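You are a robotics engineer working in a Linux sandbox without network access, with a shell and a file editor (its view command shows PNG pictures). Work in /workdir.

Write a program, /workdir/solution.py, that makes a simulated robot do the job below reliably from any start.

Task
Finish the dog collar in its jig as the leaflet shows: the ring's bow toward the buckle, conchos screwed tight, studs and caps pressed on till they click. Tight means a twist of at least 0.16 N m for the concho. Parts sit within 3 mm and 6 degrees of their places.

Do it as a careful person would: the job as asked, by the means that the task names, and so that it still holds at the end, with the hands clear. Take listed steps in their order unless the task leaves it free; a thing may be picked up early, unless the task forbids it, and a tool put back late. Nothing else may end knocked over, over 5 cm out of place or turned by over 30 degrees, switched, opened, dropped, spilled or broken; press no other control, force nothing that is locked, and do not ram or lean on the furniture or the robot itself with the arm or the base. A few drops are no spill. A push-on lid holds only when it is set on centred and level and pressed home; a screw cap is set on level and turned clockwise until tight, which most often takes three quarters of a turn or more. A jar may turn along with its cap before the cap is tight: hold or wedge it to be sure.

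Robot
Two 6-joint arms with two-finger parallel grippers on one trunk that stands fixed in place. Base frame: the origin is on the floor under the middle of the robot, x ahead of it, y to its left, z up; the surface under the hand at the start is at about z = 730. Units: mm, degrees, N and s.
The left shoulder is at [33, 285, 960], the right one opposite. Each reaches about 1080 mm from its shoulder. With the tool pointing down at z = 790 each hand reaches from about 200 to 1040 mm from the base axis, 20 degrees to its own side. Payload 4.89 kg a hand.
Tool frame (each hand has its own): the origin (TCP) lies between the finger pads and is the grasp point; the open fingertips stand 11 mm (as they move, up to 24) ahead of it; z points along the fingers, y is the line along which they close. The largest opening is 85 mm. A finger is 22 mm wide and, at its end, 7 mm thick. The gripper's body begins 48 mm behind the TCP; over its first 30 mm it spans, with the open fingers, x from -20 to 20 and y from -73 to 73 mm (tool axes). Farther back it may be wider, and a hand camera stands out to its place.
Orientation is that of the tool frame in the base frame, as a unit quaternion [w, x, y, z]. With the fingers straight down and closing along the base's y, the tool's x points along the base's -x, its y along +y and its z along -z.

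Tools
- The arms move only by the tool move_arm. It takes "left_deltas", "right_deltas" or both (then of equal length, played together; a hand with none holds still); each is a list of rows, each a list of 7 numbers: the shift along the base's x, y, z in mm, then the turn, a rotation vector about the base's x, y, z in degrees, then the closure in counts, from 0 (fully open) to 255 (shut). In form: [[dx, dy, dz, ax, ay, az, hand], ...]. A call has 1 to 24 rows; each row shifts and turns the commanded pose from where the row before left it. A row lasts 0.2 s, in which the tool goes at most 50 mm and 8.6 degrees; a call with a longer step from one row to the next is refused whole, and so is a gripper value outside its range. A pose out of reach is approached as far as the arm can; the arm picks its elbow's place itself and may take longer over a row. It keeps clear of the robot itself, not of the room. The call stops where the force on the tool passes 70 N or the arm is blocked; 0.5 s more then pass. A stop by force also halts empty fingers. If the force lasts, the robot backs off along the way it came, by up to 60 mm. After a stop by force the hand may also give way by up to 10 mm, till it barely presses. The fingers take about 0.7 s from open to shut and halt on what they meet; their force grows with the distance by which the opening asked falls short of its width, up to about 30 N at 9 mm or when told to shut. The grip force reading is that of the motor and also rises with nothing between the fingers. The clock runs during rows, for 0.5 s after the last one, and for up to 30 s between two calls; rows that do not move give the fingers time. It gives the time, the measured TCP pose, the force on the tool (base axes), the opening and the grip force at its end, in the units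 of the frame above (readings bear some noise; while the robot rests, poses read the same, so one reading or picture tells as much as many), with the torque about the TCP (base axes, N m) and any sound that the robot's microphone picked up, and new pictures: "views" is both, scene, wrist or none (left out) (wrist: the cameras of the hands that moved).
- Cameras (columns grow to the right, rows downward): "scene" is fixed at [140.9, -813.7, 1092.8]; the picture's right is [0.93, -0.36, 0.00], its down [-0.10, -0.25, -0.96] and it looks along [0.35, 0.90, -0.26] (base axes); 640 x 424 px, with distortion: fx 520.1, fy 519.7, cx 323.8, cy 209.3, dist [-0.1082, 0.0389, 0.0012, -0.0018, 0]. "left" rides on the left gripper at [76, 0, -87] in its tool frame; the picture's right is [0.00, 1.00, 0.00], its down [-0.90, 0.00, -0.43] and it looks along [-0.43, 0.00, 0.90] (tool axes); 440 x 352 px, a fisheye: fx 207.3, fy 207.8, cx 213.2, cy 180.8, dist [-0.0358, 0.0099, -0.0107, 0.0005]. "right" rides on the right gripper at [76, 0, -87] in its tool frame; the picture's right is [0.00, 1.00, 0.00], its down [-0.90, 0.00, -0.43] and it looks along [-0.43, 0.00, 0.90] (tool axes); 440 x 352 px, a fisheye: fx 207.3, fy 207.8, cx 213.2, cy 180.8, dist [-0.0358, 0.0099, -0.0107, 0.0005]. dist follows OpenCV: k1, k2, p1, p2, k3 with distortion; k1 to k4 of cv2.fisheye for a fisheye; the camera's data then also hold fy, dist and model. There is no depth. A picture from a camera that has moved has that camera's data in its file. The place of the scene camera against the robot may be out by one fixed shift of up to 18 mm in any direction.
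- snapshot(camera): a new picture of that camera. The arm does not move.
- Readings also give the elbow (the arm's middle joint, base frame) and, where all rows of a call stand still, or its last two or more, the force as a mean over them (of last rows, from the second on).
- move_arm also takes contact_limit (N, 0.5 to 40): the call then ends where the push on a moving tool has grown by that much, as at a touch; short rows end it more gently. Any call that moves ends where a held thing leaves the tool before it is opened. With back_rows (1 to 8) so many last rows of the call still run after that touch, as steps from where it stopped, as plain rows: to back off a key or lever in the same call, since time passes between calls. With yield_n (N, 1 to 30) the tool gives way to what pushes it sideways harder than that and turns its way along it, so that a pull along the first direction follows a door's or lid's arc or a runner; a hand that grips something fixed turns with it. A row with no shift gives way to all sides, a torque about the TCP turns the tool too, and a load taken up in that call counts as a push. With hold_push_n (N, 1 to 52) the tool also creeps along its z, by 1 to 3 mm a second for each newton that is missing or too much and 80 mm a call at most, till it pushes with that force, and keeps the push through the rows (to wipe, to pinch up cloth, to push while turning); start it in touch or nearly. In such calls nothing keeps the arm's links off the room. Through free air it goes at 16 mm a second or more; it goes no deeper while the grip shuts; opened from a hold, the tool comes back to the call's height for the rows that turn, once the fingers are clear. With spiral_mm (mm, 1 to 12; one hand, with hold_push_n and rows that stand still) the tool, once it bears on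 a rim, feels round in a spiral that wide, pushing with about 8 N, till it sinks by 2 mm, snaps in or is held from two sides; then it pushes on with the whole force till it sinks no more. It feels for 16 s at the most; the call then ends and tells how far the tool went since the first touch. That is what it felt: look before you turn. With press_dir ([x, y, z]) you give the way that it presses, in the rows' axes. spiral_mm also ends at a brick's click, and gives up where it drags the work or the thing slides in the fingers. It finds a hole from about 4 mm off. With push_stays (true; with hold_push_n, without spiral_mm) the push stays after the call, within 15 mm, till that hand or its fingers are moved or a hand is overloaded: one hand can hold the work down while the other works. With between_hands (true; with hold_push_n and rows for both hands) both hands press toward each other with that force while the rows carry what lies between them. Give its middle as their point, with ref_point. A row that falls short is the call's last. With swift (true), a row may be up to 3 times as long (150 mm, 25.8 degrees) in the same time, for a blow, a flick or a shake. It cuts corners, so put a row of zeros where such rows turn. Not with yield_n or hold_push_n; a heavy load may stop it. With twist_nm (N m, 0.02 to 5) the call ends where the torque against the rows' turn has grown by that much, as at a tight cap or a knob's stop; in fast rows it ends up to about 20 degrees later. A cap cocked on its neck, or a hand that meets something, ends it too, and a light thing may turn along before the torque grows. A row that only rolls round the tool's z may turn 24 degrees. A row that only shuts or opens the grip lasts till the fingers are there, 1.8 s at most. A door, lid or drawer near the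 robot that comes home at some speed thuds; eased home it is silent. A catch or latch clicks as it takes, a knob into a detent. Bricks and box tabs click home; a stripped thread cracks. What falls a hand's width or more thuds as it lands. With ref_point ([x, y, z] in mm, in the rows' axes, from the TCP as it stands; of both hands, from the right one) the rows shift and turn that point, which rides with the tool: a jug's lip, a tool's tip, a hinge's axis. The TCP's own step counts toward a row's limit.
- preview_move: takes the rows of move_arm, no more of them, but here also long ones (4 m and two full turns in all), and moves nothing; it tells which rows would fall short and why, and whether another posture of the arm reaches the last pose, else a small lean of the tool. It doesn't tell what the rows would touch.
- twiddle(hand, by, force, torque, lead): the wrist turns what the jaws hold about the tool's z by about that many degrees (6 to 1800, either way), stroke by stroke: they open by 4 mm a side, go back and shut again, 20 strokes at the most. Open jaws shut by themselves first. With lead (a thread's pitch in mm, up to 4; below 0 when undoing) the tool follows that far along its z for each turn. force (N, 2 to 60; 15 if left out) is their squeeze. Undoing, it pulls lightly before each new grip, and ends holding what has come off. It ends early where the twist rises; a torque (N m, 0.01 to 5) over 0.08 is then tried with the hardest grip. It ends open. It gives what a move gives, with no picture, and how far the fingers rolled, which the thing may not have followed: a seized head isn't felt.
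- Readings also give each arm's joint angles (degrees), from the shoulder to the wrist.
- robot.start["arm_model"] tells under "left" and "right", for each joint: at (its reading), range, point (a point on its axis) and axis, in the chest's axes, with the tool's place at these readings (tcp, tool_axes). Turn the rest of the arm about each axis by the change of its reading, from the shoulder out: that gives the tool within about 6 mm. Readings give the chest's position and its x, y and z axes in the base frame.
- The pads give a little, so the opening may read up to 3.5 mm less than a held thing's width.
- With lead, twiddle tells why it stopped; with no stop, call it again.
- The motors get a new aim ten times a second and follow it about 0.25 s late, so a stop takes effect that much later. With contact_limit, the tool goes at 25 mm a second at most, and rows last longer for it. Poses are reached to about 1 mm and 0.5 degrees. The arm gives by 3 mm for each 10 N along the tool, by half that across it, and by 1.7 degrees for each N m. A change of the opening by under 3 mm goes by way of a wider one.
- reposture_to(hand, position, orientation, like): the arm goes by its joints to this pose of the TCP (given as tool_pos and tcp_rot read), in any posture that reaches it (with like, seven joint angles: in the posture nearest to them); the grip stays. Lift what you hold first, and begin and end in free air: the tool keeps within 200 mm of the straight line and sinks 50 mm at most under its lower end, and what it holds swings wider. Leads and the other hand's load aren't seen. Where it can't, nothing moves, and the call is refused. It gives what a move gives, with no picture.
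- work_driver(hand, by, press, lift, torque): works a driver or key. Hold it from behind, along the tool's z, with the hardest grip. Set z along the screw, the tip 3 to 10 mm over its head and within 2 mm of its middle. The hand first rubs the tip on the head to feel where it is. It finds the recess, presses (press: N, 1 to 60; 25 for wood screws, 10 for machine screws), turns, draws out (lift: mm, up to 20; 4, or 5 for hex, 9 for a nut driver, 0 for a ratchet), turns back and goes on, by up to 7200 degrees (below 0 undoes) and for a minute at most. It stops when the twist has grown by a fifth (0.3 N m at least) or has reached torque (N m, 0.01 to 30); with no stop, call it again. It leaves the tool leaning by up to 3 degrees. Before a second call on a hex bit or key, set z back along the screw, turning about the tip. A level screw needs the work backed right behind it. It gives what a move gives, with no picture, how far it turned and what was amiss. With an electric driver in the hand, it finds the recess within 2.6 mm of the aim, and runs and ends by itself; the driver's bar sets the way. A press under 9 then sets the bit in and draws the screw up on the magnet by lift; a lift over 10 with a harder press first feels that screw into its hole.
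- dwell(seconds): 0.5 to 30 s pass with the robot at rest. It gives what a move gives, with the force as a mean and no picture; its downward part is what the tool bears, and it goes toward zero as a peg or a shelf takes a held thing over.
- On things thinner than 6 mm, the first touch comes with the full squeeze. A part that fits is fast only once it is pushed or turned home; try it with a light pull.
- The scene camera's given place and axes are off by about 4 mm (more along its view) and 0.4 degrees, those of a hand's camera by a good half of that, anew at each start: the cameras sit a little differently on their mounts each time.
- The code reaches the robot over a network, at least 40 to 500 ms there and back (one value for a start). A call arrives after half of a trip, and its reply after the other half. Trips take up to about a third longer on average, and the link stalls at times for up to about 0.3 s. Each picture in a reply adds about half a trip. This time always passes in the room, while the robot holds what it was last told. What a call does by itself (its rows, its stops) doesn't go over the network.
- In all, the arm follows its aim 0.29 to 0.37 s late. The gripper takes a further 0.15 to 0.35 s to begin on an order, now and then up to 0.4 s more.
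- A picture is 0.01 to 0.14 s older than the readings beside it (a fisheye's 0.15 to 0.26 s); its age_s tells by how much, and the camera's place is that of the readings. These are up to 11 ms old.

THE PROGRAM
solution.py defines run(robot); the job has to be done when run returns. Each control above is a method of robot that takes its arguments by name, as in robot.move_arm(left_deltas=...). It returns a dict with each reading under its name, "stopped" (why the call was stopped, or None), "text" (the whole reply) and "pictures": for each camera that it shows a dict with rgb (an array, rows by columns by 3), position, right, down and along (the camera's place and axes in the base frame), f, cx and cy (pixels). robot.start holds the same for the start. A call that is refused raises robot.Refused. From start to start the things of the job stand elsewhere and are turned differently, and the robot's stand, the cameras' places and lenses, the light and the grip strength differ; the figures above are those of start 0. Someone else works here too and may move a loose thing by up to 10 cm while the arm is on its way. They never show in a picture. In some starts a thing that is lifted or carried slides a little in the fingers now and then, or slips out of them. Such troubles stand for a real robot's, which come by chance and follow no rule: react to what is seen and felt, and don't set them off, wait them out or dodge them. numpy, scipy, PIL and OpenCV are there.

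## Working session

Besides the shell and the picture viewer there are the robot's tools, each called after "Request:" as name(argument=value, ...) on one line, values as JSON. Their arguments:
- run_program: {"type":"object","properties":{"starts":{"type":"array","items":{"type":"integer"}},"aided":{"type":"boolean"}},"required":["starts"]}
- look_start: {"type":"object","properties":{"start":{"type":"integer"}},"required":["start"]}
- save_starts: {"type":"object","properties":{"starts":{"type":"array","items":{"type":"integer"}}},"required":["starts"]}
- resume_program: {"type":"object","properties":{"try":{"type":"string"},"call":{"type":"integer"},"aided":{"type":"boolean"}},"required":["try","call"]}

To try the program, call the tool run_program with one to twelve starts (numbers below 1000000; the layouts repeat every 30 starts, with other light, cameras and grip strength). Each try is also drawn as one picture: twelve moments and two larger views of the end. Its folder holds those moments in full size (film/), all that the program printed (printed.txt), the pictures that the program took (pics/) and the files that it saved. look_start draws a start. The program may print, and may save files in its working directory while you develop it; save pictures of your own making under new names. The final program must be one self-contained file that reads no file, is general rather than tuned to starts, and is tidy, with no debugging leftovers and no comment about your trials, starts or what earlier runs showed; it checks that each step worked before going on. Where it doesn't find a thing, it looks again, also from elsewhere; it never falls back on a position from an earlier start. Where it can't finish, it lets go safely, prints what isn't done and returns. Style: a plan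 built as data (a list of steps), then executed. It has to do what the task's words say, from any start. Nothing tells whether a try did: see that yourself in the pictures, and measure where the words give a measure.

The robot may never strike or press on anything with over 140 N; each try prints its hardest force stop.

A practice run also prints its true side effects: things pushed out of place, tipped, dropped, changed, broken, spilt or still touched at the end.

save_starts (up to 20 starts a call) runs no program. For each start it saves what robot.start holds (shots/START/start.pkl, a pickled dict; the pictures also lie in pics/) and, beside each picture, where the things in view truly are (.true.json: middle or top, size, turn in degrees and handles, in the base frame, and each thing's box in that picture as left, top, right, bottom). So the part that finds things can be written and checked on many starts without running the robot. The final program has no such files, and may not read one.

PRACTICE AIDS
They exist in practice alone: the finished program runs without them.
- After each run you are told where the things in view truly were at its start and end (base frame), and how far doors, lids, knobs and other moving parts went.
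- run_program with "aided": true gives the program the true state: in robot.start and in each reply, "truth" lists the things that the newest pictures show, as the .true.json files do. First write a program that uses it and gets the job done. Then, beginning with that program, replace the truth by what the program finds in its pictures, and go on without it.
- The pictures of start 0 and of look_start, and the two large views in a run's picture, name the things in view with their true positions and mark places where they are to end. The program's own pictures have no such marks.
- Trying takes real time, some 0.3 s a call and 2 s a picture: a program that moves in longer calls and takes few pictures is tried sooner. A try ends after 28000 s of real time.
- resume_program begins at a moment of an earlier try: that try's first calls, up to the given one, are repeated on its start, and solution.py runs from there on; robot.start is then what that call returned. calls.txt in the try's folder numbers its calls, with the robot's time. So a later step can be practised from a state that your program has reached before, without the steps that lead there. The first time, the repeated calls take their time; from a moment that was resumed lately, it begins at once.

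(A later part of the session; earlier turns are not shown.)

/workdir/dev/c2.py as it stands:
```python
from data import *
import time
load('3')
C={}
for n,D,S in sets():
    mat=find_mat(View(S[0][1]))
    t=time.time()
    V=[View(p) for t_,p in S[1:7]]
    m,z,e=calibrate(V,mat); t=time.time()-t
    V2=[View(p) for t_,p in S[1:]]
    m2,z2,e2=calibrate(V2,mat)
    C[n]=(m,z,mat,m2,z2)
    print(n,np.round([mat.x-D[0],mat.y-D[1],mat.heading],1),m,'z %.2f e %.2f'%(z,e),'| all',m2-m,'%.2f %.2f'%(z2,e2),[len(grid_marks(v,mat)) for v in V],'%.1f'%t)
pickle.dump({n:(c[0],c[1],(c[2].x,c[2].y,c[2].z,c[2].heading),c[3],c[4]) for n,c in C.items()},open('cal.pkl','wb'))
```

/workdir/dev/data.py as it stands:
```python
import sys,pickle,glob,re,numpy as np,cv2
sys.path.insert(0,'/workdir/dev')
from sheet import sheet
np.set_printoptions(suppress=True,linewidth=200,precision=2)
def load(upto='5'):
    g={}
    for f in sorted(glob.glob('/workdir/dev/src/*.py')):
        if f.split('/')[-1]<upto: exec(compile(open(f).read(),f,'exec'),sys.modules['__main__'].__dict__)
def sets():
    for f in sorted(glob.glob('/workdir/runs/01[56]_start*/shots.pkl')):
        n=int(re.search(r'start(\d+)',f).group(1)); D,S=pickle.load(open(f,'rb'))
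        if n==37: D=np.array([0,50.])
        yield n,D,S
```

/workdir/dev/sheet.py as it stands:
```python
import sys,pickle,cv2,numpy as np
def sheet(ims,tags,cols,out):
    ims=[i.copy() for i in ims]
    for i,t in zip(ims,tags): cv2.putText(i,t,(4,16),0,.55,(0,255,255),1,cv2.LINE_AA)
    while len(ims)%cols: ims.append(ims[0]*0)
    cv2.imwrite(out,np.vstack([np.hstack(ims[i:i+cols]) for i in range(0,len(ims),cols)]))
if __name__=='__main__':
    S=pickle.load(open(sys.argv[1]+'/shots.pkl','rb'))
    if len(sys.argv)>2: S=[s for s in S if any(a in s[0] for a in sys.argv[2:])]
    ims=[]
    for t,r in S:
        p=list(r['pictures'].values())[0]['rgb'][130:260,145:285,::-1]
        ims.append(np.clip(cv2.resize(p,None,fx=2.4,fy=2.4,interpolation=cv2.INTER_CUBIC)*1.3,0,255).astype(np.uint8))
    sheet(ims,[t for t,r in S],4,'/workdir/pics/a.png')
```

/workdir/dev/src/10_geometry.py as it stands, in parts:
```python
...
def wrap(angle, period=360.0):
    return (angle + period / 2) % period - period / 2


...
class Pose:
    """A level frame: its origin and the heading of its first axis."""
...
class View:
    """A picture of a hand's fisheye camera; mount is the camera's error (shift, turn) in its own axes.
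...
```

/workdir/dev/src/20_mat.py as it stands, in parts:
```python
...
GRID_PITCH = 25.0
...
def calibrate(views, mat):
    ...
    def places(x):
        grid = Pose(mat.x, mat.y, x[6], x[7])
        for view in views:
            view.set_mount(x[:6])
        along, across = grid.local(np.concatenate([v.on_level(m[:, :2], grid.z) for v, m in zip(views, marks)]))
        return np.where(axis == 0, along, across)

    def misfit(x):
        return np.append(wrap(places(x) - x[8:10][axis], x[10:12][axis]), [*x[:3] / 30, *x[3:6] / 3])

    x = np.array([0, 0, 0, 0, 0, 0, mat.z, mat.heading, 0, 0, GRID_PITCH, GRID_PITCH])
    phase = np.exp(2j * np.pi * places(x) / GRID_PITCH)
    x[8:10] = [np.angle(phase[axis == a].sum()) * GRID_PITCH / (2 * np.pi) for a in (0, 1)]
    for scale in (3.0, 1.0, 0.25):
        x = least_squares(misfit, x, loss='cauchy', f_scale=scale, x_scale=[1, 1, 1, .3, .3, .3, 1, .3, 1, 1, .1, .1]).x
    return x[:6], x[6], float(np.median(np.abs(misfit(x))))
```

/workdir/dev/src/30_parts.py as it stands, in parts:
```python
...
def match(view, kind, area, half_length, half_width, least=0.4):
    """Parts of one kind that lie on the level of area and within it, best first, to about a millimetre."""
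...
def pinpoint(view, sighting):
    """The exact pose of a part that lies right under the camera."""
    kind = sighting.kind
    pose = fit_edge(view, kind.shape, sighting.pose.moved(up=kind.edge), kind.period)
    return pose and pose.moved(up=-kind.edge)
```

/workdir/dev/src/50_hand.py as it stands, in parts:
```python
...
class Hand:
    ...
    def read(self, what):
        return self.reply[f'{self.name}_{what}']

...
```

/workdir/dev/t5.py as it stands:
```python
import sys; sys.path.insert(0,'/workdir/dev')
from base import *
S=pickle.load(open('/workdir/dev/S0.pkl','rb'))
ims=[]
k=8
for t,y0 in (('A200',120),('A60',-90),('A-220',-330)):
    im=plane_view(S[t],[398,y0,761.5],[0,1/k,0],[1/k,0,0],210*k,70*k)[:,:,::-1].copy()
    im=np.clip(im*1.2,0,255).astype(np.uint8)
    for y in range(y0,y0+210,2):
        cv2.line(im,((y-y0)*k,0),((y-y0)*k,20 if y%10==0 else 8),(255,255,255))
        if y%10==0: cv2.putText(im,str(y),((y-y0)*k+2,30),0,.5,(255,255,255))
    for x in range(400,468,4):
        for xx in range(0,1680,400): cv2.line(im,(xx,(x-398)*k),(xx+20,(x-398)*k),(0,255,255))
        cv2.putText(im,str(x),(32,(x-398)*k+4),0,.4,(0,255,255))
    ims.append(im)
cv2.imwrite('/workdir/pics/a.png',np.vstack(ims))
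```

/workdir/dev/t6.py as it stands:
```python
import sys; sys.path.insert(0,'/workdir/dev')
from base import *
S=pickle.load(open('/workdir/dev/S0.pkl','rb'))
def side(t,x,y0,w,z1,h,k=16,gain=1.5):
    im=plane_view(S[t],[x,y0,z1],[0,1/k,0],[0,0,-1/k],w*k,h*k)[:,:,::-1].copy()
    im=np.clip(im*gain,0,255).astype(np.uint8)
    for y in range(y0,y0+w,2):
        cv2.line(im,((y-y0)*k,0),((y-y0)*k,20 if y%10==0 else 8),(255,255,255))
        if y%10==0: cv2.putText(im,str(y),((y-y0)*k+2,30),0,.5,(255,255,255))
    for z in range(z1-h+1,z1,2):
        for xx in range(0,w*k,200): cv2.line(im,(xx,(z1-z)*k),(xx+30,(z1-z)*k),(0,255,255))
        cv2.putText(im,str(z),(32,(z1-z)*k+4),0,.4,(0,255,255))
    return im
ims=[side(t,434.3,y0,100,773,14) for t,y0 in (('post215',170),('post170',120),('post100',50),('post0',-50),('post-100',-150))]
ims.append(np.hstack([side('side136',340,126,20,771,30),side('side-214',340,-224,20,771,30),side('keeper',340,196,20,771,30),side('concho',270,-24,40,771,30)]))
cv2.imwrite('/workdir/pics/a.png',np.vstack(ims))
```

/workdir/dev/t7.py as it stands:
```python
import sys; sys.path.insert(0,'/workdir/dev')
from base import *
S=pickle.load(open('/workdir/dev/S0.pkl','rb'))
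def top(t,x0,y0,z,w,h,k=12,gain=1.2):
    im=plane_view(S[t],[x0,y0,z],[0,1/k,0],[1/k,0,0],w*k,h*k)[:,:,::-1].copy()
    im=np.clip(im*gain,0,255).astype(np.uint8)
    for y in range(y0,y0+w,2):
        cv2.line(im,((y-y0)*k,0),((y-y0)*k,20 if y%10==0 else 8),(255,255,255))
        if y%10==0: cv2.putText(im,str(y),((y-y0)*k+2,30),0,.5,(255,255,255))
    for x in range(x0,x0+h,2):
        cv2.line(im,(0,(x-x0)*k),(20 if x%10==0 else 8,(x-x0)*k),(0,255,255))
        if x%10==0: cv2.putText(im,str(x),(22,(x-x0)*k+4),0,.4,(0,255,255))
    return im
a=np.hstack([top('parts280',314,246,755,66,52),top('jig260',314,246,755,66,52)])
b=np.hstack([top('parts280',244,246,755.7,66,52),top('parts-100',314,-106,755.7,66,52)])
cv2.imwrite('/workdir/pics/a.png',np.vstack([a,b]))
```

```bash
cd /workdir/dev; python3 - <<'E'
s=open('src/20_mat.py').read()
old=s[s.index("    def misfit(x):"):]
new='''    def misfit(x):
        return np.append(wrap(places(x) - x[8:10][axis], GRID_PITCH), [*x[:3] / 30, *x[3:6] / 3])

    def scatter(x):
        found = places(x)
        return np.append(found - (np.bincount(line, weight * found) / np.bincount(line, weight))[line], [*x[:3] / 30, *x[3:6] / 3])

    x = np.array([0, 0, 0, 0, 0, 0, mat.z, mat.heading, 0, 0])
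    phase = np.exp(2j * np.pi * places(x) / GRID_PITCH)
    x[8:10] = [np.angle(phase[axis == a].sum()) * GRID_PITCH / (2 * np.pi) for a in (0, 1)]
    for scale in (3.0, 1.0):
        x = least_squares(misfit, x, loss='cauchy', f_scale=scale, xtol=1e-4).x
    line = np.unique(2 * np.round((places(x) - x[8:10][axis]) / GRID_PITCH) + axis, return_inverse=True)[1]
    error, x = misfit(x)[:-6], x[:8]
    for scale in (1.0, 0.4, 0.3):
        weight = 1 / (1 + (error / scale) ** 2) ** 2
        x = least_squares(lambda x: scatter(x) * np.append(np.sqrt(weight), np.ones(6)), x).x
        error = scatter(x)[:-6]
    return x[:6], x[6], float(np.median(np.abs(error)))
'''
s=s.replace(old,new)
open('src/20_mat.py','w').write(s)
E
python3 c2.py
cat > c6.py <<'E'
from data import *
load('5')
C=pickle.load(open('cal.pkl','rb'))
for n,D,S in sets():
    m,z,mp=C[n][:3]
    o=[]
    for t,p in S[1:8]:
        v=View(p,m); xy=D+[339.7,-3.6]
        F=match(v,ROSETTE,Pose(*xy,z+8,90),10,10)
        f=F and pinpoint(v,F[0])
        o.append('%s %5.2f %5.2f'%(t,*(f.xy-xy)) if f else 'none')
    print('%2d'%n,'|'.join(o))
E
python3 c6.py
```

```text
0 [372.  -6.  90.] [ 1.18  0.38  3.51 -0.05 -0.2   0.13] z 744.86 e 0.14 | all [ 0.06  0.03  0.14  0.01  0.   -0.09] 744.96 0.18 [126, 123, 113, 79, 98, 108] 2.9
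21 [372.  -5.  90.] [ 1.59  0.69  3.61 -0.18 -0.11  0.09] z 744.70 e 0.15 | all [ 0.31 -0.2   0.05 -0.04 -0.03 -0.14] 744.75 0.16 [138, 121, 113, 84, 92, 111] 2.7
9 [374.  -2.  90.] [ 1.07  1.35 -6.92  0.02  0.01 -0.03] z 744.60 e 0.18 | all [-0.14 -0.87  0.09 -0.17  0.05  0.02] 744.51 0.17 [127, 108, 100, 76, 100, 111] 2.5
31 [373.  -7.  90.] [ 2.92 -0.55  0.31 -0.09 -0.06 -0.25] z 744.61 e 0.15 | all [-0.48  0.03  0.18  0.03  0.11  0.11] 744.79 0.15 [131, 132, 120, 85, 100, 116] 2.4
32 [374. -10.  90.] [ 2.91  0.16 -2.74 -0.09  0.16 -0.1 ] z 744.69 e 0.17 | all [-0.2   0.04  0.06  0.01  0.04  0.05] 744.70 0.16 [135, 103, 100, 81, 100, 109] 2.3
33 [373.  -7.  90.] [ 0.67  1.74  0.77  0.3   0.18 -0.11] z 744.30 e 0.13 | all [ 0.14  0.25  0.27  0.05 -0.04 -0.09] 744.68 0.16 [141, 118, 103, 79, 97, 113] 2.4
34 [371.  -4.  90.] [ 1.19  0.71  3.66 -0.05 -0.07 -0.04] z 744.91 e 0.18 | all [-0.01 -0.81 -0.22 -0.26  0.02 -0.02] 745.13 0.18 [111, 110, 85, 69, 85, 97] 2.4
35 [374.9  -5.1  90.4] [ 1.09  0.88 -6.14 -0.03 -0.09  0.23] z 744.37 e 0.14 | all [ 0.09 -0.19  0.09 -0.05 -0.01 -0.03] 744.50 0.15 [125, 115, 107, 73, 100, 107] 2.2
37 [373.  -6.  90.] [ 0.63 -0.12  4.97 -0.07  0.02  0.06] z 744.45 e 0.13 | all [-0.05 -0.15  0.05 -0.04  0.02 -0.04] 744.56 0.15 [164, 143, 112, 91, 100, 103] 2.6
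40 [373.2  -8.3  89.8] [ 3.14  0.27 -0.94 -0.04 -0.02 -0.32] z 744.35 e 0.15 | all [-0.18 -0.25  0.24 -0.03  0.04  0.04] 744.44 0.16 [119, 114, 90, 75, 96, 109] 2.4
43 [374. -10.  90.] [-2.    0.84 -1.39 -0.13  0.21  0.24] z 744.89 e 0.13 | all [-0.05  0.28  0.07  0.06  0.03 -0.04] 744.81 0.16 [133, 118, 118, 74, 97, 102] 1.9
44 [376.  -8.  90.] [ 1.3   0.97 -3.49  0.22  0.13  0.09] z 744.74 e 0.16 | all [-0.39 -0.06  0.03 -0.01  0.11 -0.03] 744.91 0.17 [114, 107, 95, 71, 85, 102] 2.4
56 [376.4  -4.7  90.2] [-0.08 -0.4  -4.04  0.21 -0.15  0.15] z 744.63 e 0.13 | all [-0.1   0.05  0.17  0.02  0.02  0.03] 744.63 0.14 [137, 118, 117, 78, 102, 105] 2.4
58 [373.  -6.  90.] [-0.65  0.85 -0.21 -0.16  0.03  0.19] z 744.83 e 0.18 | all [-0.15 -0.32 -0.05 -0.07  0.04  0.01] 744.99 0.17 [127, 114, 111, 73, 99, 95] 2.0
59 [375.8  -4.5  90.3] [ 1.86 -0.87 -0.71  0.06 -0.19  0.06] z 744.85 e 0.13 | all [-0.27  0.1   0.24  0.03  0.05  0.07] 744.97 0.16 [128, 112, 102, 83, 93, 114] 2.1
 0 s1 -0.32  1.01|s2 -0.29 -1.51|s3 -0.21 -0.56|s4 -0.45 -0.37|s5  0.19 -0.18|s6 -0.14  0.51|s6b -0.01  0.47
21 s1  0.74  1.24|s2  0.95 -1.27|s3  0.96 -0.17|s4  0.71 -0.09|s5  1.33  0.26|s6  1.01  0.74|s6b  0.94  0.60
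 9 s1  0.91  2.14|s2  0.95 -0.28|s3  0.80 -0.21|s4  0.65  0.89|s5  1.39  0.79|s6  0.89  1.53|s6b  0.79  1.63
31 s1 -0.50  1.03|s2 -0.94 -1.53|s3 -0.42 -0.26|s4 -0.67 -0.10|s5 -0.06 -0.10|s6 -0.13  0.48|s6b -0.18  0.53
32 s1  0.78  0.73|s2  0.72 -2.36|s3  0.73 -0.98|s4  0.72 -0.75|s5  1.44 -0.38|s6  0.74  0.21|s6b  0.74  0.12
33 s1 -0.51  0.78|s2 -0.87 -2.03|s3 -0.43 -0.57|s4 -0.87 -0.36|s5 -0.14 -0.44|s6 -0.35  0.37|s6b -0.30  0.22
34 s1  0.28  1.55|s2 -0.01 -2.74|s3 -0.07 -0.95|s4 -0.31 -0.61|s5  0.61 -0.74|s6  0.24  0.53|s6b  0.28  0.40
35 s1 -0.13  1.62|s2 -0.25 -1.20|s3 -0.18 -0.14|s4 -0.57  0.03|s5  0.10  0.15|s6 -0.07  0.99|s6b -0.16  0.85
37 s1  1.20  1.09|s2  0.76 -2.51|s3  0.88 -1.40|s4  0.57 -0.77|s5  1.37 -0.56|s6  0.94 -0.11|s6b  0.97 -0.10
40 s1 -0.17  1.29|s2 -0.55 -2.28|s3 -0.15 -0.84|s4 -0.44 -0.73|s5  0.30 -0.66|s6 -0.22  0.31|s6b -0.15  0.11
43 s1  0.70  0.63|s2  0.78 -2.36|s3  0.93 -0.72|s4  0.49 -0.73|s5  1.19 -0.44|s6  0.85  0.47|s6b  0.94  0.40
44 none|s2 -0.44 -1.38|s3 -0.18 -0.12|s4 -0.72  0.12|s5  0.24  0.18|s6 -0.09  1.01|s6b -0.12  0.88
56 s1 -0.22  0.60|s2 -0.30 -2.40|s3 -0.20 -1.07|s4 -0.69 -0.72|s5  0.14 -0.71|s6  0.00  0.04|s6b -0.06 -0.03
58 s1  0.39  0.83|s2  0.49 -2.95|s3  0.71 -1.00|s4  0.11 -1.31|s5  0.95 -0.90|s6  0.93 -0.21|s6b  0.83 -0.36
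59 s1  0.36  1.82|s2  0.11 -1.10|s3  0.39 -0.03|s4  0.09  0.35|s5  0.67  0.31|s6  0.45  1.35|s6b  0.37  1.10
```

```bash
cd /workdir/dev; grep -h "concho\|twist\|stroke\|tight" ../runs/01[234]_*/printed.txt | cut -c1-230 | head -60; grep -n "twist\|def screw" -A3 t7.py t6.py t5.py 2>/dev/null | head -40
```

```text
concho at t 108.0 pos [319.3, -103.8, 778.5] F [0.6, -0.2, 0.2] T [-0.02, 0.02, -0.03] w 36.3 g 0.2  {}
concho shut t 109.5 pos [319.3, -103.8, 778.5] F [-0.13, -0.04, 0.2] T [-0.03, 0.06, 0.01] w 24.7 g 20.9  {}
concho over t 114.4 part [ -0.7  -0.4 773.2] F [-0.7, 0.5, 0.2] T [-0.02, -0.01, -0.02] w 24.7  {}
concho (0, 0) from [ -0.7  -0.1 772.1] t 117.1 part [ -0.6  -0.4 771. ] F [-0.5, 0.8, 0.7] T [-0.01, 0.01, 0.0] w 24.7 stopped in row 3 (left hand): the force on the tool changed  {}
concho [0.7 0. ] from [  0.6   0.3 771.1] t 120.7 part [  1.7   0.2 770.6] F [0.9, 0.8, 0.1] T [0.02, -0.06, -0.03] w 24.7 stopped in row 3 (left hand): the force on the tool changed  {}
concho [-0.7  0. ] from [ -0.5   0.4 771.3] t 124.3 part [  0.1   0.6 770.1] F [1.5, -0.3, -0.5] T [-0.02, -0.04, 0.0] w 24.7 stopped in row 4 (left hand): the force on the tool changed  {}
concho [0.  0.7] from [ -0.1   1.4 771.3] t 128.4 part [  0.3   0.7 768. ] F [0.8, -1.0, -1.1] T [0.02, -0.03, -0.02] w 24.7 stopped in row 5 (left hand): the force on the tool changed  {}
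concho [ 0.  -0.7] from [  0.4  -0.3 770.8] t 132.6 part [  0.3  -0.5 768.1] F [3.5, -0.7, 0.1] T [0.03, -0.11, 0.01] w 24.7 stopped in row 6 (left hand): the force on the tool changed  {}
concho [1.2 0. ] from [  0.2   0.1 771.3] t 136.7 part [  1.1  -0.2 768.3] F [-0.4, 0.4, -0.3] T [0.02, 0.06, 0.02] w 24.7 stopped in row 6 (left hand): the force on the tool changed  {}
concho [-1.2  0. ] from [  0.1   0.5 770.5] t 140.5 part [  0.3   0.3 768.7] F [2.8, -0.3, -1.5] T [-0.06, -0.11, 0.0] w 24.7 stopped in row 5 (left hand): the force on the tool changed  {}
concho [0.  1.2] from [  0.4   1.3 770.7] t 144.3 part [  0.4   1.  770.3] F [0.6, -0.1, -0.4] T [-0.01, 0.02, 0.02] w 24.7 stopped in row 4 (left hand): the force on the tool changed  {}
concho [ 0.  -1.2] from [  0.   -0.7 771.6] t 148.1 part [ -0.1  -1.4 770.8] F [-0.2, 0.3, -0.1] T [0.02, -0.01, 0.0] w 24.7 stopped in row 3 (left hand): the force on the tool changed  {}
concho [1.7 0. ] from [  1.6   0.1 771.8] t 151.9 part [  1.6   0.2 770.3] F [-0.4, 0.0, 0.3] T [0.01, -0.01, -0.04] w 24.7 stopped in row 4 (left hand): the force on the tool changed  {}
concho [-1.7  0. ] from [ -2.1   0.4 771.2] t 155.7 part [ -2.1   0.4 771.2] F [-0.3, -1.0, 0.9] T [-0.02, 0.01, -0.01] w 24.7 stopped in row 4 (left hand): the force on the tool changed  {}
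concho [0.  1.7] from [  0.3   1.5 772.1] t 159.4 part [ -0.2   1.7 771. ] F [0.4, -0.1, 0.8] T [-0.02, -0.04, 0.0] w 24.7 stopped in row 4 (left hand): the force on the tool changed  {}
concho [ 0.  -1.7] from [ -0.1  -1.7 771.2] t 163.1 part [  0.1  -1.5 770.9] F [0.6, 1.2, 0.6] T [0.01, 0.05, -0.01] w 24.7 stopped in row 4 (left hand): the force on the tool changed  {}
concho [2.4 0. ] from [  1.6  -0.1 771.6] t 167.1 part [  1.6  -0.2 770.3] F [-1.1, 0.3, 0.6] T [0.02, 0.03, 0.01] w 24.7 stopped in row 5 (left hand): the force on the tool changed  {}
concho [-2.4  0. ] from [ -3.2   0.2 771.5] t 170.6 part [ -3.1   0.2 771.1] F [-0.2, 0.0, 0.0] T [0.0, 0.0, 0.0] w 24.7 stopped in row 3 (left hand): the force on the tool changed  {}
concho [0.  2.4] from [  0.    2.3 771.1] t 174.3 part [  0.    2.2 771. ] F [0.1, -0.3, 0.8] T [0.02, -0.03, -0.03] w 24.7 stopped in row 4 (left hand): the force on the tool changed  {}
concho [ 0.  -2.4] from [  0.   -2.3 771.2] t 177.9 part [  0.2  -2.3 771.1] F [0.1, -0.7, 0.1] T [-0.01, -0.01, 0.0] w 24.7 stopped in row 4 (left hand): the force on the tool changed  {}
concho (0, 0) from [  0.   -0.1 772.1] t 182.0 part [  0.4  -0.2 768.3] F [0.3, -0.7, 0.3] T [0.03, 0.03, 0.01] w 24.7 stopped in row 5 (left hand): the force on the tool changed  {}
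concho open t 187.6 part [  0.3   0.1 768.3] F [-0.06, 0.12, 0.21] T [0.02, 0.03, -0.03] w 34.1  {}
concho up t 189.1 part [  0.3   0.1 786.2] F [-0.1, -0.4, -0.2] T [0.0, 0.02, -0.04] w 34.1  {}
concho0 at t 160.3 pos [320.3, -103.9, 778.3] F [-0.2, -0.7, -0.2] T [-0.01, 0.01, 0.01] w 35.9 g 0.0  {'stops so far': '1, the hardest at 70 N'}
concho0 shut t 162.1 pos [316.7, -103.6, 778.6] F [-6.87, -0.15, 1.64] T [-0.04, 0.21, 0.02] w 24.8 g 20.6  {'stops so far': '1, the hardest at 70 N'}
concho0 over t 167.5 part [  0.1  -0.  771.8] F [-0.2, 0.6, -0.5] T [-0.03, 0.0, -0.01] w 24.8  {'stops so far': '1, the hardest at 70 N'}
concho0 from (2, 0) t 167.5 part [  2.1  -0.  771.8] F [-0.2, 0.6, -0.5] T [-0.03, 0.0, -0.01] w 24.8  {'stops so far': '1, the hardest at 70 N'}
concho0 spiral t 185.0 part [  6.1  -0.9 764.4] F [0.14, 1.01, 7.52] T [0.11, 0.07, -0.05] w 25.1  {'the left tool went since the first touch': [3.9, -0.9, -6.0], 'stops so far': '1, the hardest at 70 N'}
concho0 open t 187.2 part [  6.1  -1.1 764.7] F [0.17, 0.05, 0.14] T [-0.01, 0.0, 0.01] w 33.9  {'stops so far': '1, the hardest at 70 N'}
concho0 up t 188.6 part [  5.8  -2.1 786.1] F [0.0, 0.1, 0.6] T [0.0, 0.04, -0.01] w 33.9  {'stops so far': '1, the hardest at 70 N'}
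concho1 at t 192.6 pos [318.8, -175.2, 778.1] F [-0.4, 0.3, -0.1] T [-0.05, -0.01, 0.0] w 36.1 g 0.1  {'stops so far': '1, the hardest at 70 N'}
concho1 shut t 194.2 pos [315.7, -175.3, 777.0] F [-5.38, 0.24, 1.15] T [0.03, 0.17, 0.01] w 24.9 g 21.1  {'stops so far': '1, the hardest at 70 N'}
concho1 over t 199.1 part [  3.6  -2.7 781.8] F [6.3, 1.7, 18.4] T [0.1, -0.46, 0.03] w 24.9  {'stops so far': '1, the hardest at 70 N'}
concho1 from (0, 2) t 199.1 part [  3.6  -0.7 781.8] F [6.3, 1.7, 18.4] T [0.1, -0.46, 0.03] w 24.9  {'stops so far': '1, the hardest at 70 N'}
concho1 spiral t 203.5 part [  4.3  -0.3 767.9] F [2.08, 0.24, 6.75] T [-0.01, 0.03, -0.01] w 24.9 stopped in row 3 (left hand): it sank and bears again, or is {'the left tool went since the first touch': [0.4, 0.4, -13.7], 'stops
concho1 open t 205.2 part [  4.3  -0.3 767.9] F [0.19, 0.0, 0.1] T [0.01, 0.01, 0.01] w 34.2  {'stops so far': '1, the hardest at 70 N'}
concho1 up t 206.5 part [  4.7  -0.1 786.7] F [-0.3, -0.1, -0.1] T [0.02, -0.01, -0.01] w 34.2  {'stops so far': '1, the hardest at 70 N'}
concho2 at t 210.3 pos [320.3, -243.5, 777.9] F [0.7, -0.1, -0.4] T [-0.01, 0.01, -0.02] w 36.0 g 0.2  {'stops so far': '1, the hardest at 70 N'}
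concho2 shut t 211.9 pos [317.6, -243.6, 778.4] F [-4.46, 0.42, 1.48] T [0.03, 0.13, -0.01] w 25.3 g 20.4  {'stops so far': '1, the hardest at 70 N'}
concho2 over t 216.9 part [  0.2   0.8 771.9] F [-0.1, 0.3, 0.6] T [0.0, -0.01, 0.0] w 25.3  {'stops so far': '1, the hardest at 70 N'}
concho2 from (-2, -2) t 216.9 part [ -1.8  -1.2 771.9] F [-0.1, 0.3, 0.6] T [0.0, -0.01, 0.0] w 25.3  {'stops so far': '1, the hardest at 70 N'}
concho2 spiral t 234.6 part [  0.5  -2.3 764.2] F [0.85, 2.19, 7.31] T [0.13, -0.02, -0.06] w 24.8  {'the left tool went since the first touch': [2.4, -1.0, -6.4], 'stops so far': '1, the hardest at 70 N'}
concho2 open t 236.6 part [  0.2  -2.6 764.7] F [-0.08, -0.21, 0.28] T [-0.03, -0.03, -0.03] w 33.8  {'stops so far': '1, the hardest at 70 N'}
concho2 up t 238.0 part [ -1.8  -4.2 785. ] F [0.3, -0.5, 0.3] T [0.03, -0.01, 0.02] w 33.8  {'stops so far': '1, the hardest at 70 N'}
```

```bash
cd /workdir/dev; cut -c1-220 ../runs/011_start0/printed.txt | head -120
```

```text
[-17.5, 16.6, 0.0, 104.9, -58.3, -90.1, 72.7] 8.8
ring at t 12.1 pos [338.8, 274.6, 776.4] F [-0.1, -0.2, 0.5] T [0.0, -0.02, 0.02] w 45.1 g 0.0  {}
ring shut t 14.4 pos [338.8, 274.6, 776.5] F [-0.15, -0.14, 0.31] T [-0.03, -0.01, 0.02] w 33.9 g 30.3  {}
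ring over t 19.1 part [-1.000e-01 -0.000e+00  7.628e+02] F [-0.1, 0.3, -0.1] T [0.03, 0.02, 0.02] w 33.9  {}
ring open t 20.6 part [0.00e+00 1.00e-01 7.62e+02] F [0.09, 0.13, 0.07] T [0.02, 0.04, 0.01] w 43.6  {}
ring up t 21.8 part [-5.000e-01  2.000e-01  7.883e+02] F [0.2, -0.5, 0.4] T [-0.01, 0.03, -0.01] w 43.6  {}
keeper at t 25.0 pos [269.9, 277.4, 781.3] F [-0.2, 0.4, -0.7] T [0.0, 0.0, -0.02] w 30.9 g 0.1  {}
keeper shut t 26.7 pos [269.9, 277.4, 781.4] F [0.06, -0.18, -0.11] T [0.0, 0.0, 0.03] w 19.8 g 29.6  {}
keeper over t 31.2 part [-4.000e-01 -4.000e-01  7.702e+02] F [1.3, 0.3, 0.5] T [-0.01, -0.01, -0.03] w 19.8  {}
keeper t 32.7 part [ 4.000e-01 -1.000e+00  7.683e+02] F [-0.08, 0.09, -0.13] T [0.0, 0.02, -0.04] w 19.8  {}
keeper t 34.2 part [ 6.00e-01 -7.00e-01  7.66e+02] F [0.29, 0.38, 1.59] T [0.0, -0.03, 0.01] w 19.8  {}
keeper t 35.6 part [1.100e+00 3.000e-01 7.642e+02] F [0.12, 0.1, -0.08] T [-0.05, 0.01, 0.02] w 19.8  {}
keeper t 37.1 part [1.000e-01 6.000e-01 7.619e+02] F [0.25, -0.25, -0.16] T [-0.02, -0.03, -0.03] w 19.8  {}
keeper t 38.6 part [-2.000e-01 -2.000e-01  7.612e+02] F [0.67, 0.06, 2.45] T [-0.02, -0.03, -0.02] w 19.8  {}
keeper open t 40.0 part [-1.000e-01 -1.000e-01  7.606e+02] F [0.19, 0.18, 1.55] T [-0.04, 0.02, 0.01] w 28.3  {}
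keeper up t 41.3 part [ 7.000e-01 -4.000e-01  7.837e+02] F [0.1, 0.1, -0.2] T [0.01, -0.03, 0.02] w 28.3  {}
cap at t 44.3 pos [339.9, 209.9, 778.6] F [0.3, -0.5, 0.0] T [-0.03, 0.0, -0.06] w 22.5 g 0.1  {}
cap shut t 45.9 pos [339.8, 209.9, 778.5] F [0.18, -0.12, 0.14] T [-0.02, 0.01, -0.04] w 11.0 g 30.0  {}
cap over t 50.2 part [1.100e+00 6.000e-01 7.704e+02] F [0.3, -0.4, -0.4] T [0.03, 0.02, 0.01] w 11.0  {}
cap t 51.7 part [  1.3   0.8 769.5] F [0.05, -0.1, -0.27] T [-0.01, 0.0, 0.02] w 11.0  {}
cap t 53.0 part [ 6.000e-01 -2.000e-01  7.685e+02] F [0.55, -0.14, 0.06] T [0.01, 0.0, -0.01] w 11.0  {}
cap t 54.2 part [ 8.000e-01 -3.000e-01  7.673e+02] F [-0.34, 0.26, -0.03] T [-0.03, 0.04, 0.0] w 11.0  {}
cap t 55.5 part [ 6.000e-01 -2.000e-01  7.664e+02] F [-0.27, 0.01, 0.1] T [0.0, 0.03, -0.02] w 11.0  {}
cap t 56.7 part [ 6.000e-01 -2.000e-01  7.654e+02] F [-0.2, -0.23, -0.01] T [-0.02, -0.02, -0.01] w 11.0  {}
cap t 58.0 part [ 6.000e-01 -1.000e-01  7.652e+02] F [-0.04, 0.33, 2.27] T [-0.02, -0.02, 0.01] w 11.0  {}
cap t 59.3 part [2.000e-01 0.000e+00 7.651e+02] F [1.4, -0.54, 5.18] T [-0.06, -0.02, 0.0] w 11.0  {}
cap t 60.5 part [2.00e-01 0.00e+00 7.65e+02] F [0.46, 0.19, 7.71] T [-0.02, -0.03, 0.02] w 11.0  {}
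cap t 61.8 part [5.000e-01 2.000e-01 7.642e+02] F [0.77, 0.14, 8.4] T [0.0, -0.04, 0.02] w 11.0  {'heard': 'snap'}
cap t 63.1 part [4.000e-01 3.000e-01 7.642e+02] F [2.73, -0.59, 10.36] T [0.03, -0.06, 0.01] w 11.0  {}
cap open t 65.0 part [5.000e-01 3.000e-01 7.642e+02] F [0.27, -0.11, 0.23] T [-0.01, -0.01, 0.02] w 20.8  {}
cap up t 66.3 part [6.000e-01 3.000e-01 7.863e+02] F [0.0, -0.4, 0.2] T [-0.01, -0.02, 0.0] w 20.8  {}
cap2 at t 70.0 pos [268.7, 203.0, 777.7] F [0.2, 0.5, -0.9] T [-0.01, -0.03, -0.01] w 22.7 g 0.0  {}
cap2 shut t 71.7 pos [269.2, 203.0, 777.7] F [1.57, -0.2, 0.19] T [0.0, -0.08, -0.01] w 11.7 g 29.8  {}
cap2 over t 76.1 part [ 3.000e-01 -1.000e+00  7.709e+02] F [-0.8, -0.6, 0.5] T [-0.04, 0.01, 0.0] w 11.7  {}
cap2 t 77.5 part [ 3.000e-01 -1.000e+00  7.699e+02] F [-0.21, 0.27, -0.2] T [-0.03, 0.01, -0.02] w 11.7  {}
cap2 t 78.7 part [4.000e-01 2.000e-01 7.678e+02] F [-0.66, -0.23, -0.02] T [0.0, 0.01, -0.02] w 11.7  {}
cap2 t 80.0 part [7.000e-01 0.000e+00 7.669e+02] F [-0.26, -0.39, 0.01] T [0.03, 0.04, -0.01] w 11.7  {}
cap2 t 81.3 part [7.000e-01 0.000e+00 7.669e+02] F [-0.46, 0.09, 0.13] T [0.0, 0.0, -0.01] w 11.7  {}
cap2 t 82.5 part [5.000e-01 1.000e-01 7.656e+02] F [-0.18, 0.03, 1.21] T [-0.01, 0.03, -0.01] w 11.7  {}
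cap2 t 83.8 part [5.000e-01 1.000e-01 7.655e+02] F [0.16, -0.27, 2.81] T [0.03, 0.01, -0.01] w 11.7  {}
cap2 t 85.1 part [4.000e-01 1.000e-01 7.654e+02] F [-0.21, -0.23, 5.23] T [-0.04, 0.01, 0.0] w 11.7  {}
cap2 t 86.4 part [0.00e+00 4.00e-01 7.65e+02] F [2.21, -0.87, 8.18] T [0.01, -0.02, -0.06] w 11.7  {}
cap2 t 87.7 part [4.000e-01 2.000e-01 7.641e+02] F [1.16, -0.37, 7.93] T [0.01, 0.01, -0.04] w 11.2  {'heard': 'snap'}
cap2 t 88.9 part [5.00e-01 3.00e-01 7.64e+02] F [-0.06, -2.24, 10.3] T [-0.02, 0.04, 0.04] w 11.2  {}
cap2 open t 90.8 part [5.000e-01 3.000e-01 7.641e+02] F [0.1, 0.02, 0.03] T [-0.03, 0.04, -0.01] w 20.8  {}
cap2 up t 92.1 part [-4.000e-01  7.000e-01  7.864e+02] F [-0.4, -0.3, 0.0] T [-0.01, 0.0, 0.0] w 20.8  {}
[-17.5, -9.5, 0.0, 133.2, 123.8, 90.1, -107.5] 99.0
cone at t 102.8 pos [340.5, 135.1, 778.0] F [0.3, 0.0, -0.6] T [-0.02, -0.03, 0.03] w 23.5 g 0.0  {}
cone shut t 104.2 pos [340.5, 135.1, 777.9] F [0.07, -0.19, 0.0] T [0.0, 0.02, -0.02] w 12.3 g 29.5  {}
cone164 over t 108.5 part [-1.10e+00 -2.00e-01  7.68e+02] F [0.0, 0.7, -0.7] T [-0.01, -0.02, -0.04] w 12.3  {}
cone t 109.8 part [-8.000e-01  1.000e-01  7.674e+02] F [-0.3, 0.11, -0.16] T [0.0, 0.03, -0.03] w 12.3  {}
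cone t 111.1 part [-8.000e-01 -1.000e-01  7.663e+02] F [0.22, 0.05, -0.2] T [0.02, -0.01, 0.04] w 12.3  {}
cone t 112.4 part [-7.000e-01  1.000e-01  7.642e+02] F [0.64, 0.22, 0.17] T [0.01, -0.04, -0.02] w 12.3  {}
cone t 113.6 part [-6.00e-01 -3.00e-01  7.64e+02] F [1.37, 2.45, 2.29] T [0.07, -0.05, -0.02] w 12.3  {}
cone t 114.9 part [-2.000e-01 -2.000e-01  7.622e+02] F [0.93, 1.34, 1.76] T [0.01, -0.02, 0.02] w 12.3  {}
cone t 116.2 part [-1.000e-01 -2.000e-01  7.621e+02] F [0.72, 0.67, 2.7] T [-0.01, 0.0, 0.01] w 12.3  {}
cone t 117.4 part [0.00e+00 1.00e-01 7.61e+02] F [0.68, 1.08, 3.03] T [0.02, 0.04, 0.01] w 12.3  {'heard': 'snap'}
cone t 118.7 part [1.00e-01 0.00e+00 7.61e+02] F [-0.86, 0.87, 5.89] T [0.0, 0.04, 0.03] w 12.3  {}
cone164 open t 120.4 part [0.000e+00 1.000e-01 7.611e+02] F [0.32, -0.01, 0.47] T [0.03, 0.02, 0.02] w 21.6  {}
cone164 up t 121.7 part [-1.000e-01 -1.000e-01  7.879e+02] F [-0.2, 0.5, -0.5] T [-0.03, 0.01, -0.03] w 21.6  {}
cone at t 124.9 pos [269.7, 136.3, 778.7] F [-0.4, 0.1, 0.4] T [0.01, -0.02, 0.01] w 23.6 g 0.0  {}
cone shut t 126.5 pos [269.8, 136.3, 778.7] F [0.19, 0.0, -0.29] T [0.0, 0.0, 0.01] w 12.4 g 29.8  {}
cone36 over t 131.2 part [ 2.000e-01 -7.000e-01  7.674e+02] F [-0.5, -1.6, 0.4] T [0.0, 0.02, 0.02] w 12.4  {}
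cone t 132.5 part [3.000e-01 2.000e-01 7.664e+02] F [0.03, 0.03, -0.01] T [0.0, 0.01, 0.01] w 12.4  {}
cone t 133.7 part [2.000e-01 3.000e-01 7.652e+02] F [0.1, 0.11, -0.08] T [0.0, -0.02, -0.04] w 12.4  {}
cone t 135.0 part [1.300e+00 6.000e-01 7.649e+02] F [-1.01, -0.8, 1.5] T [0.0, 0.0, 0.03] w 12.4  {}
cone t 136.2 part [ 8.000e-01 -1.000e-01  7.638e+02] F [-1.44, -1.35, 3.71] T [-0.06, 0.03, -0.01] w 12.4  {}
cone t 137.5 part [1.000e+00 5.000e-01 7.625e+02] F [-0.72, -0.56, 1.62] T [-0.05, 0.0, -0.01] w 12.4  {}
cone t 138.8 part [  0.8   1.3 762.5] F [0.51, -1.31, 2.4] T [-0.03, -0.01, 0.03] w 12.4  {}
cone t 140.1 part [6.000e-01 7.000e-01 7.614e+02] F [-0.52, -1.42, 2.84] T [-0.04, 0.0, -0.03] w 12.4  {'heard': 'snap'}
cone t 141.3 part [6.000e-01 7.000e-01 7.614e+02] F [-1.5, -0.2, 7.86] T [0.02, 0.02, -0.01] w 12.4  {}
cone36 open t 143.4 part [6.000e-01 7.000e-01 7.615e+02] F [-0.12, -0.3, 0.25] T [0.01, -0.08, 0.02] w 21.8  {}
cone36 up t 144.7 part [-5.000e-01  1.100e+00  7.856e+02] F [0.4, -0.3, -0.2] T [0.01, -0.02, -0.04] w 21.8  {}
cone at t 147.6 pos [339.6, 66.0, 778.3] F [0.2, 0.5, 1.1] T [0.01, 0.0, 0.0] w 23.9 g 0.1  {}
cone shut t 149.1 pos [339.6, 66.0, 778.3] F [-0.21, -0.1, -0.1] T [0.03, 0.0, 0.02] w 12.4 g 29.6  {}
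cone-36 over t 153.6 part [-3.000e-01  6.000e-01  7.669e+02] F [-0.7, -0.6, -0.2] T [0.02, -0.03, -0.02] w 12.4  {}
cone t 154.9 part [  0.8   1.9 766. ] F [-0.07, -0.22, -0.11] T [0.05, 0.03, 0.04] w 12.4  {}
cone t 156.2 part [  0.9   1.8 765. ] F [0.37, 0.11, -0.02] T [0.02, -0.03, 0.0] w 12.4  {}
cone t 157.5 part [6.000e-01 7.000e-01 7.639e+02] F [0.18, 0.02, -0.04] T [-0.01, 0.04, -0.03] w 12.4  {}
cone t 158.8 part [2.000e-01 1.500e+00 7.635e+02] F [1.02, -2.47, 1.18] T [-0.03, -0.01, 0.0] w 12.4  {}
cone t 160.2 part [3.000e-01 1.100e+00 7.621e+02] F [0.62, -1.62, 1.51] T [-0.06, -0.02, 0.01] w 12.4  {}
cone t 161.5 part [  0.   1. 762.] F [2.19, -1.77, 2.14] T [0.0, -0.07, 0.0] w 12.4  {}
cone t 162.8 part [  0.   1. 762.] F [1.87, -1.87, 1.88] T [-0.04, -0.06, -0.02] w 12.4  {}
cone t 164.0 part [4.000e-01 9.000e-01 7.609e+02] F [0.84, -1.36, 2.93] T [-0.01, -0.01, 0.03] w 12.4  {'heard': 'snap'}
cone t 165.3 part [3.000e-01 9.000e-01 7.609e+02] F [1.94, -1.2, 4.53] T [-0.02, -0.08, -0.01] w 12.4  {}
cone-36 open t 167.2 part [4.000e-01 9.000e-01 7.609e+02] F [0.23, -0.01, -0.01] T [-0.01, 0.03, 0.03] w 21.6  {}
cone-36 up t 168.5 part [  1.    1.3 786.8] F [1.0, -0.5, 0.4] T [-0.04, 0.0, 0.03] w 21.6  {}
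cone at t 171.8 pos [270.2, 66.8, 777.7] F [-0.9, -0.3, -0.9] T [0.0, 0.02, 0.0] w 23.4 g 0.0  {}
cone shut t 173.3 pos [270.2, 66.9, 777.7] F [-0.25, -0.12, 0.06] T [0.01, -0.02, 0.01] w 12.4 g 30.0  {}
cone-164 over t 178.3 part [  1.2   1.  767.3] F [0.3, 0.5, 0.0] T [-0.03, 0.0, 0.0] w 12.4  {}
cone t 179.7 part [ 3.00e+00 -2.00e-01  7.66e+02] F [-0.01, 0.19, -0.18] T [0.03, 0.02, -0.02] w 12.4  {}
cone t 180.9 part [2.100e+00 2.000e-01 7.652e+02] F [0.03, -0.33, -0.11] T [-0.01, 0.0, -0.03] w 12.4  {}
cone t 182.2 part [2.20e+00 2.00e-01 7.65e+02] F [0.19, 0.37, 2.42] T [0.02, 0.01, 0.02] w 12.4  {}
cone t 183.4 part [2.300e+00 1.000e-01 7.649e+02] F [-0.22, 0.36, 4.86] T [0.05, -0.01, 0.02] w 12.4  {}
cone t 184.7 part [ 2.500e+00 -1.000e-01  7.649e+02] F [-0.48, 0.82, 7.25] T [0.01, 0.03, 0.05] w 12.4  {}
cone t 186.0 part [ 2.800e+00 -5.000e-01  7.647e+02] F [-0.62, 1.17, 9.18] T [0.01, 0.06, -0.02] w 12.4  {}
cone t 187.2 part [  3.2  -0.9 764.7] F [-1.15, 1.44, 11.34] T [0.02, 0.04, -0.02] w 12.4  {}
cone t 188.5 part [  3.1  -0.9 764.5] F [0.28, 0.88, 12.62] T [-0.02, 0.03, -0.03] w 12.4  {}
cone t 189.8 part [  3.1  -1.  764.4] F [0.82, 0.3, 12.84] T [0.0, 0.0, 0.02] w 12.4  {}
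cone t 191.0 part [  3.3  -1.4 764.1] F [0.64, 0.94, 14.57] T [0.02, 0.05, -0.01] w 12.4  {}
cone t 192.3 part [  3.1  -1.1 764.1] F [1.12, -1.45, 14.95] T [-0.01, 0.0, 0.01] w 12.4  {}
cone t 193.6 part [  3.6  -1.3 763.4] F [-0.25, -1.06, 16.18] T [-0.02, 0.07, 0.02] w 12.4  {}
cone-164 open t 195.9 part [  3.4  -1.2 763.9] F [0.2, -0.01, 0.15] T [0.01, -0.01, 0.04] w 21.6  {}
cone-164 up t 197.3 part [ 2.600e+00 -1.000e-01  7.867e+02] F [0.5, 0.0, 0.4] T [0.01, -0.03, 0.01] w 21.6  {}
ros at t 200.7 pos [338.8, -5.4, 776.5] F [-0.5, -1.1, 0.5] T [0.0, 0.01, 0.01] w 43.5 g 0.0  {}
ros shut t 202.4 pos [339.0, -5.3, 776.6] F [0.41, -0.32, -0.02] T [0.06, -0.04, 0.0] w 33.2 g 29.6  {}
ros over t 206.8 part [ 2.000e-01 -3.000e-01  7.722e+02] F [-0.6, -0.1, -0.8] T [0.02, 0.02, 0.02] w 33.2  {}
ros t 208.3 part [ 3.000e-01 -3.000e-01  7.701e+02] F [0.22, -0.11, 0.11] T [-0.02, 0.0, 0.03] w 33.2  {}
ros t 209.9 part [ 5.000e-01 -1.000e-01  7.692e+02] F [0.11, 0.02, 0.18] T [0.0, 0.01, 0.01] w 33.2  {}
ros t 211.4 part [ 5.000e-01 -1.000e-01  7.681e+02] F [2.06, 1.97, 4.66] T [0.07, -0.07, 0.02] w 33.2  {}
ros t 212.8 part [ 6.000e-01 -1.000e-01  7.679e+02] F [-0.91, 3.95, 10.6] T [0.12, -0.02, 0.02] w 33.2  {}
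ros t 214.3 part [-4.000e-01 -6.000e-01  7.621e+02] F [0.49, 0.18, 0.08] T [-0.02, -0.01, -0.01] w 33.2  {}
ros open t 216.0 part [-4.000e-01 -6.000e-01  7.621e+02] F [0.11, -0.05, -0.01] T [-0.04, 0.0, 0.0] w 41.4  {}
ros up t 217.2 part [-1.000e+00 -3.000e-01  7.885e+02] F [0.2, 0.2, -1.4] T [0.02, 0.02, 0.01] w 41.4  {}
concho at t 220.6 pos [269.5, -4.4, 778.6] F [0.3, 0.8, -0.3] T [0.02, -0.04, 0.0] w 35.6 g 0.0  {}
concho shut t 222.1 pos [269.5, -4.4, 778.5] F [0.0, -0.04, -0.13] T [0.01, -0.02, 0.03] w 24.7 g 30.1  {}
concho over t 226.7 part [ 1.000e-01 -1.400e+00  7.713e+02] F [0.0, 0.0, -0.7] T [0.01, -0.02, -0.02] w 24.7  {}
concho t 228.0 part [ 3.000e-01 -3.000e-01  7.713e+02] F [-0.05, 0.19, -0.16] T [0.0, -0.01, -0.02] w 24.7  {}
concho t 229.3 part [ 4.000e-01 -4.000e-01  7.701e+02] F [-0.19, -0.03, -0.26] T [-0.01, 0.03, 0.0] w 24.7  {}
concho t 230.6 part [ 2.000e-01 -5.000e-01  7.689e+02] F [0.04, 0.02, -0.01] T [-0.02, -0.03, 0.01] w 24.7  {}
```

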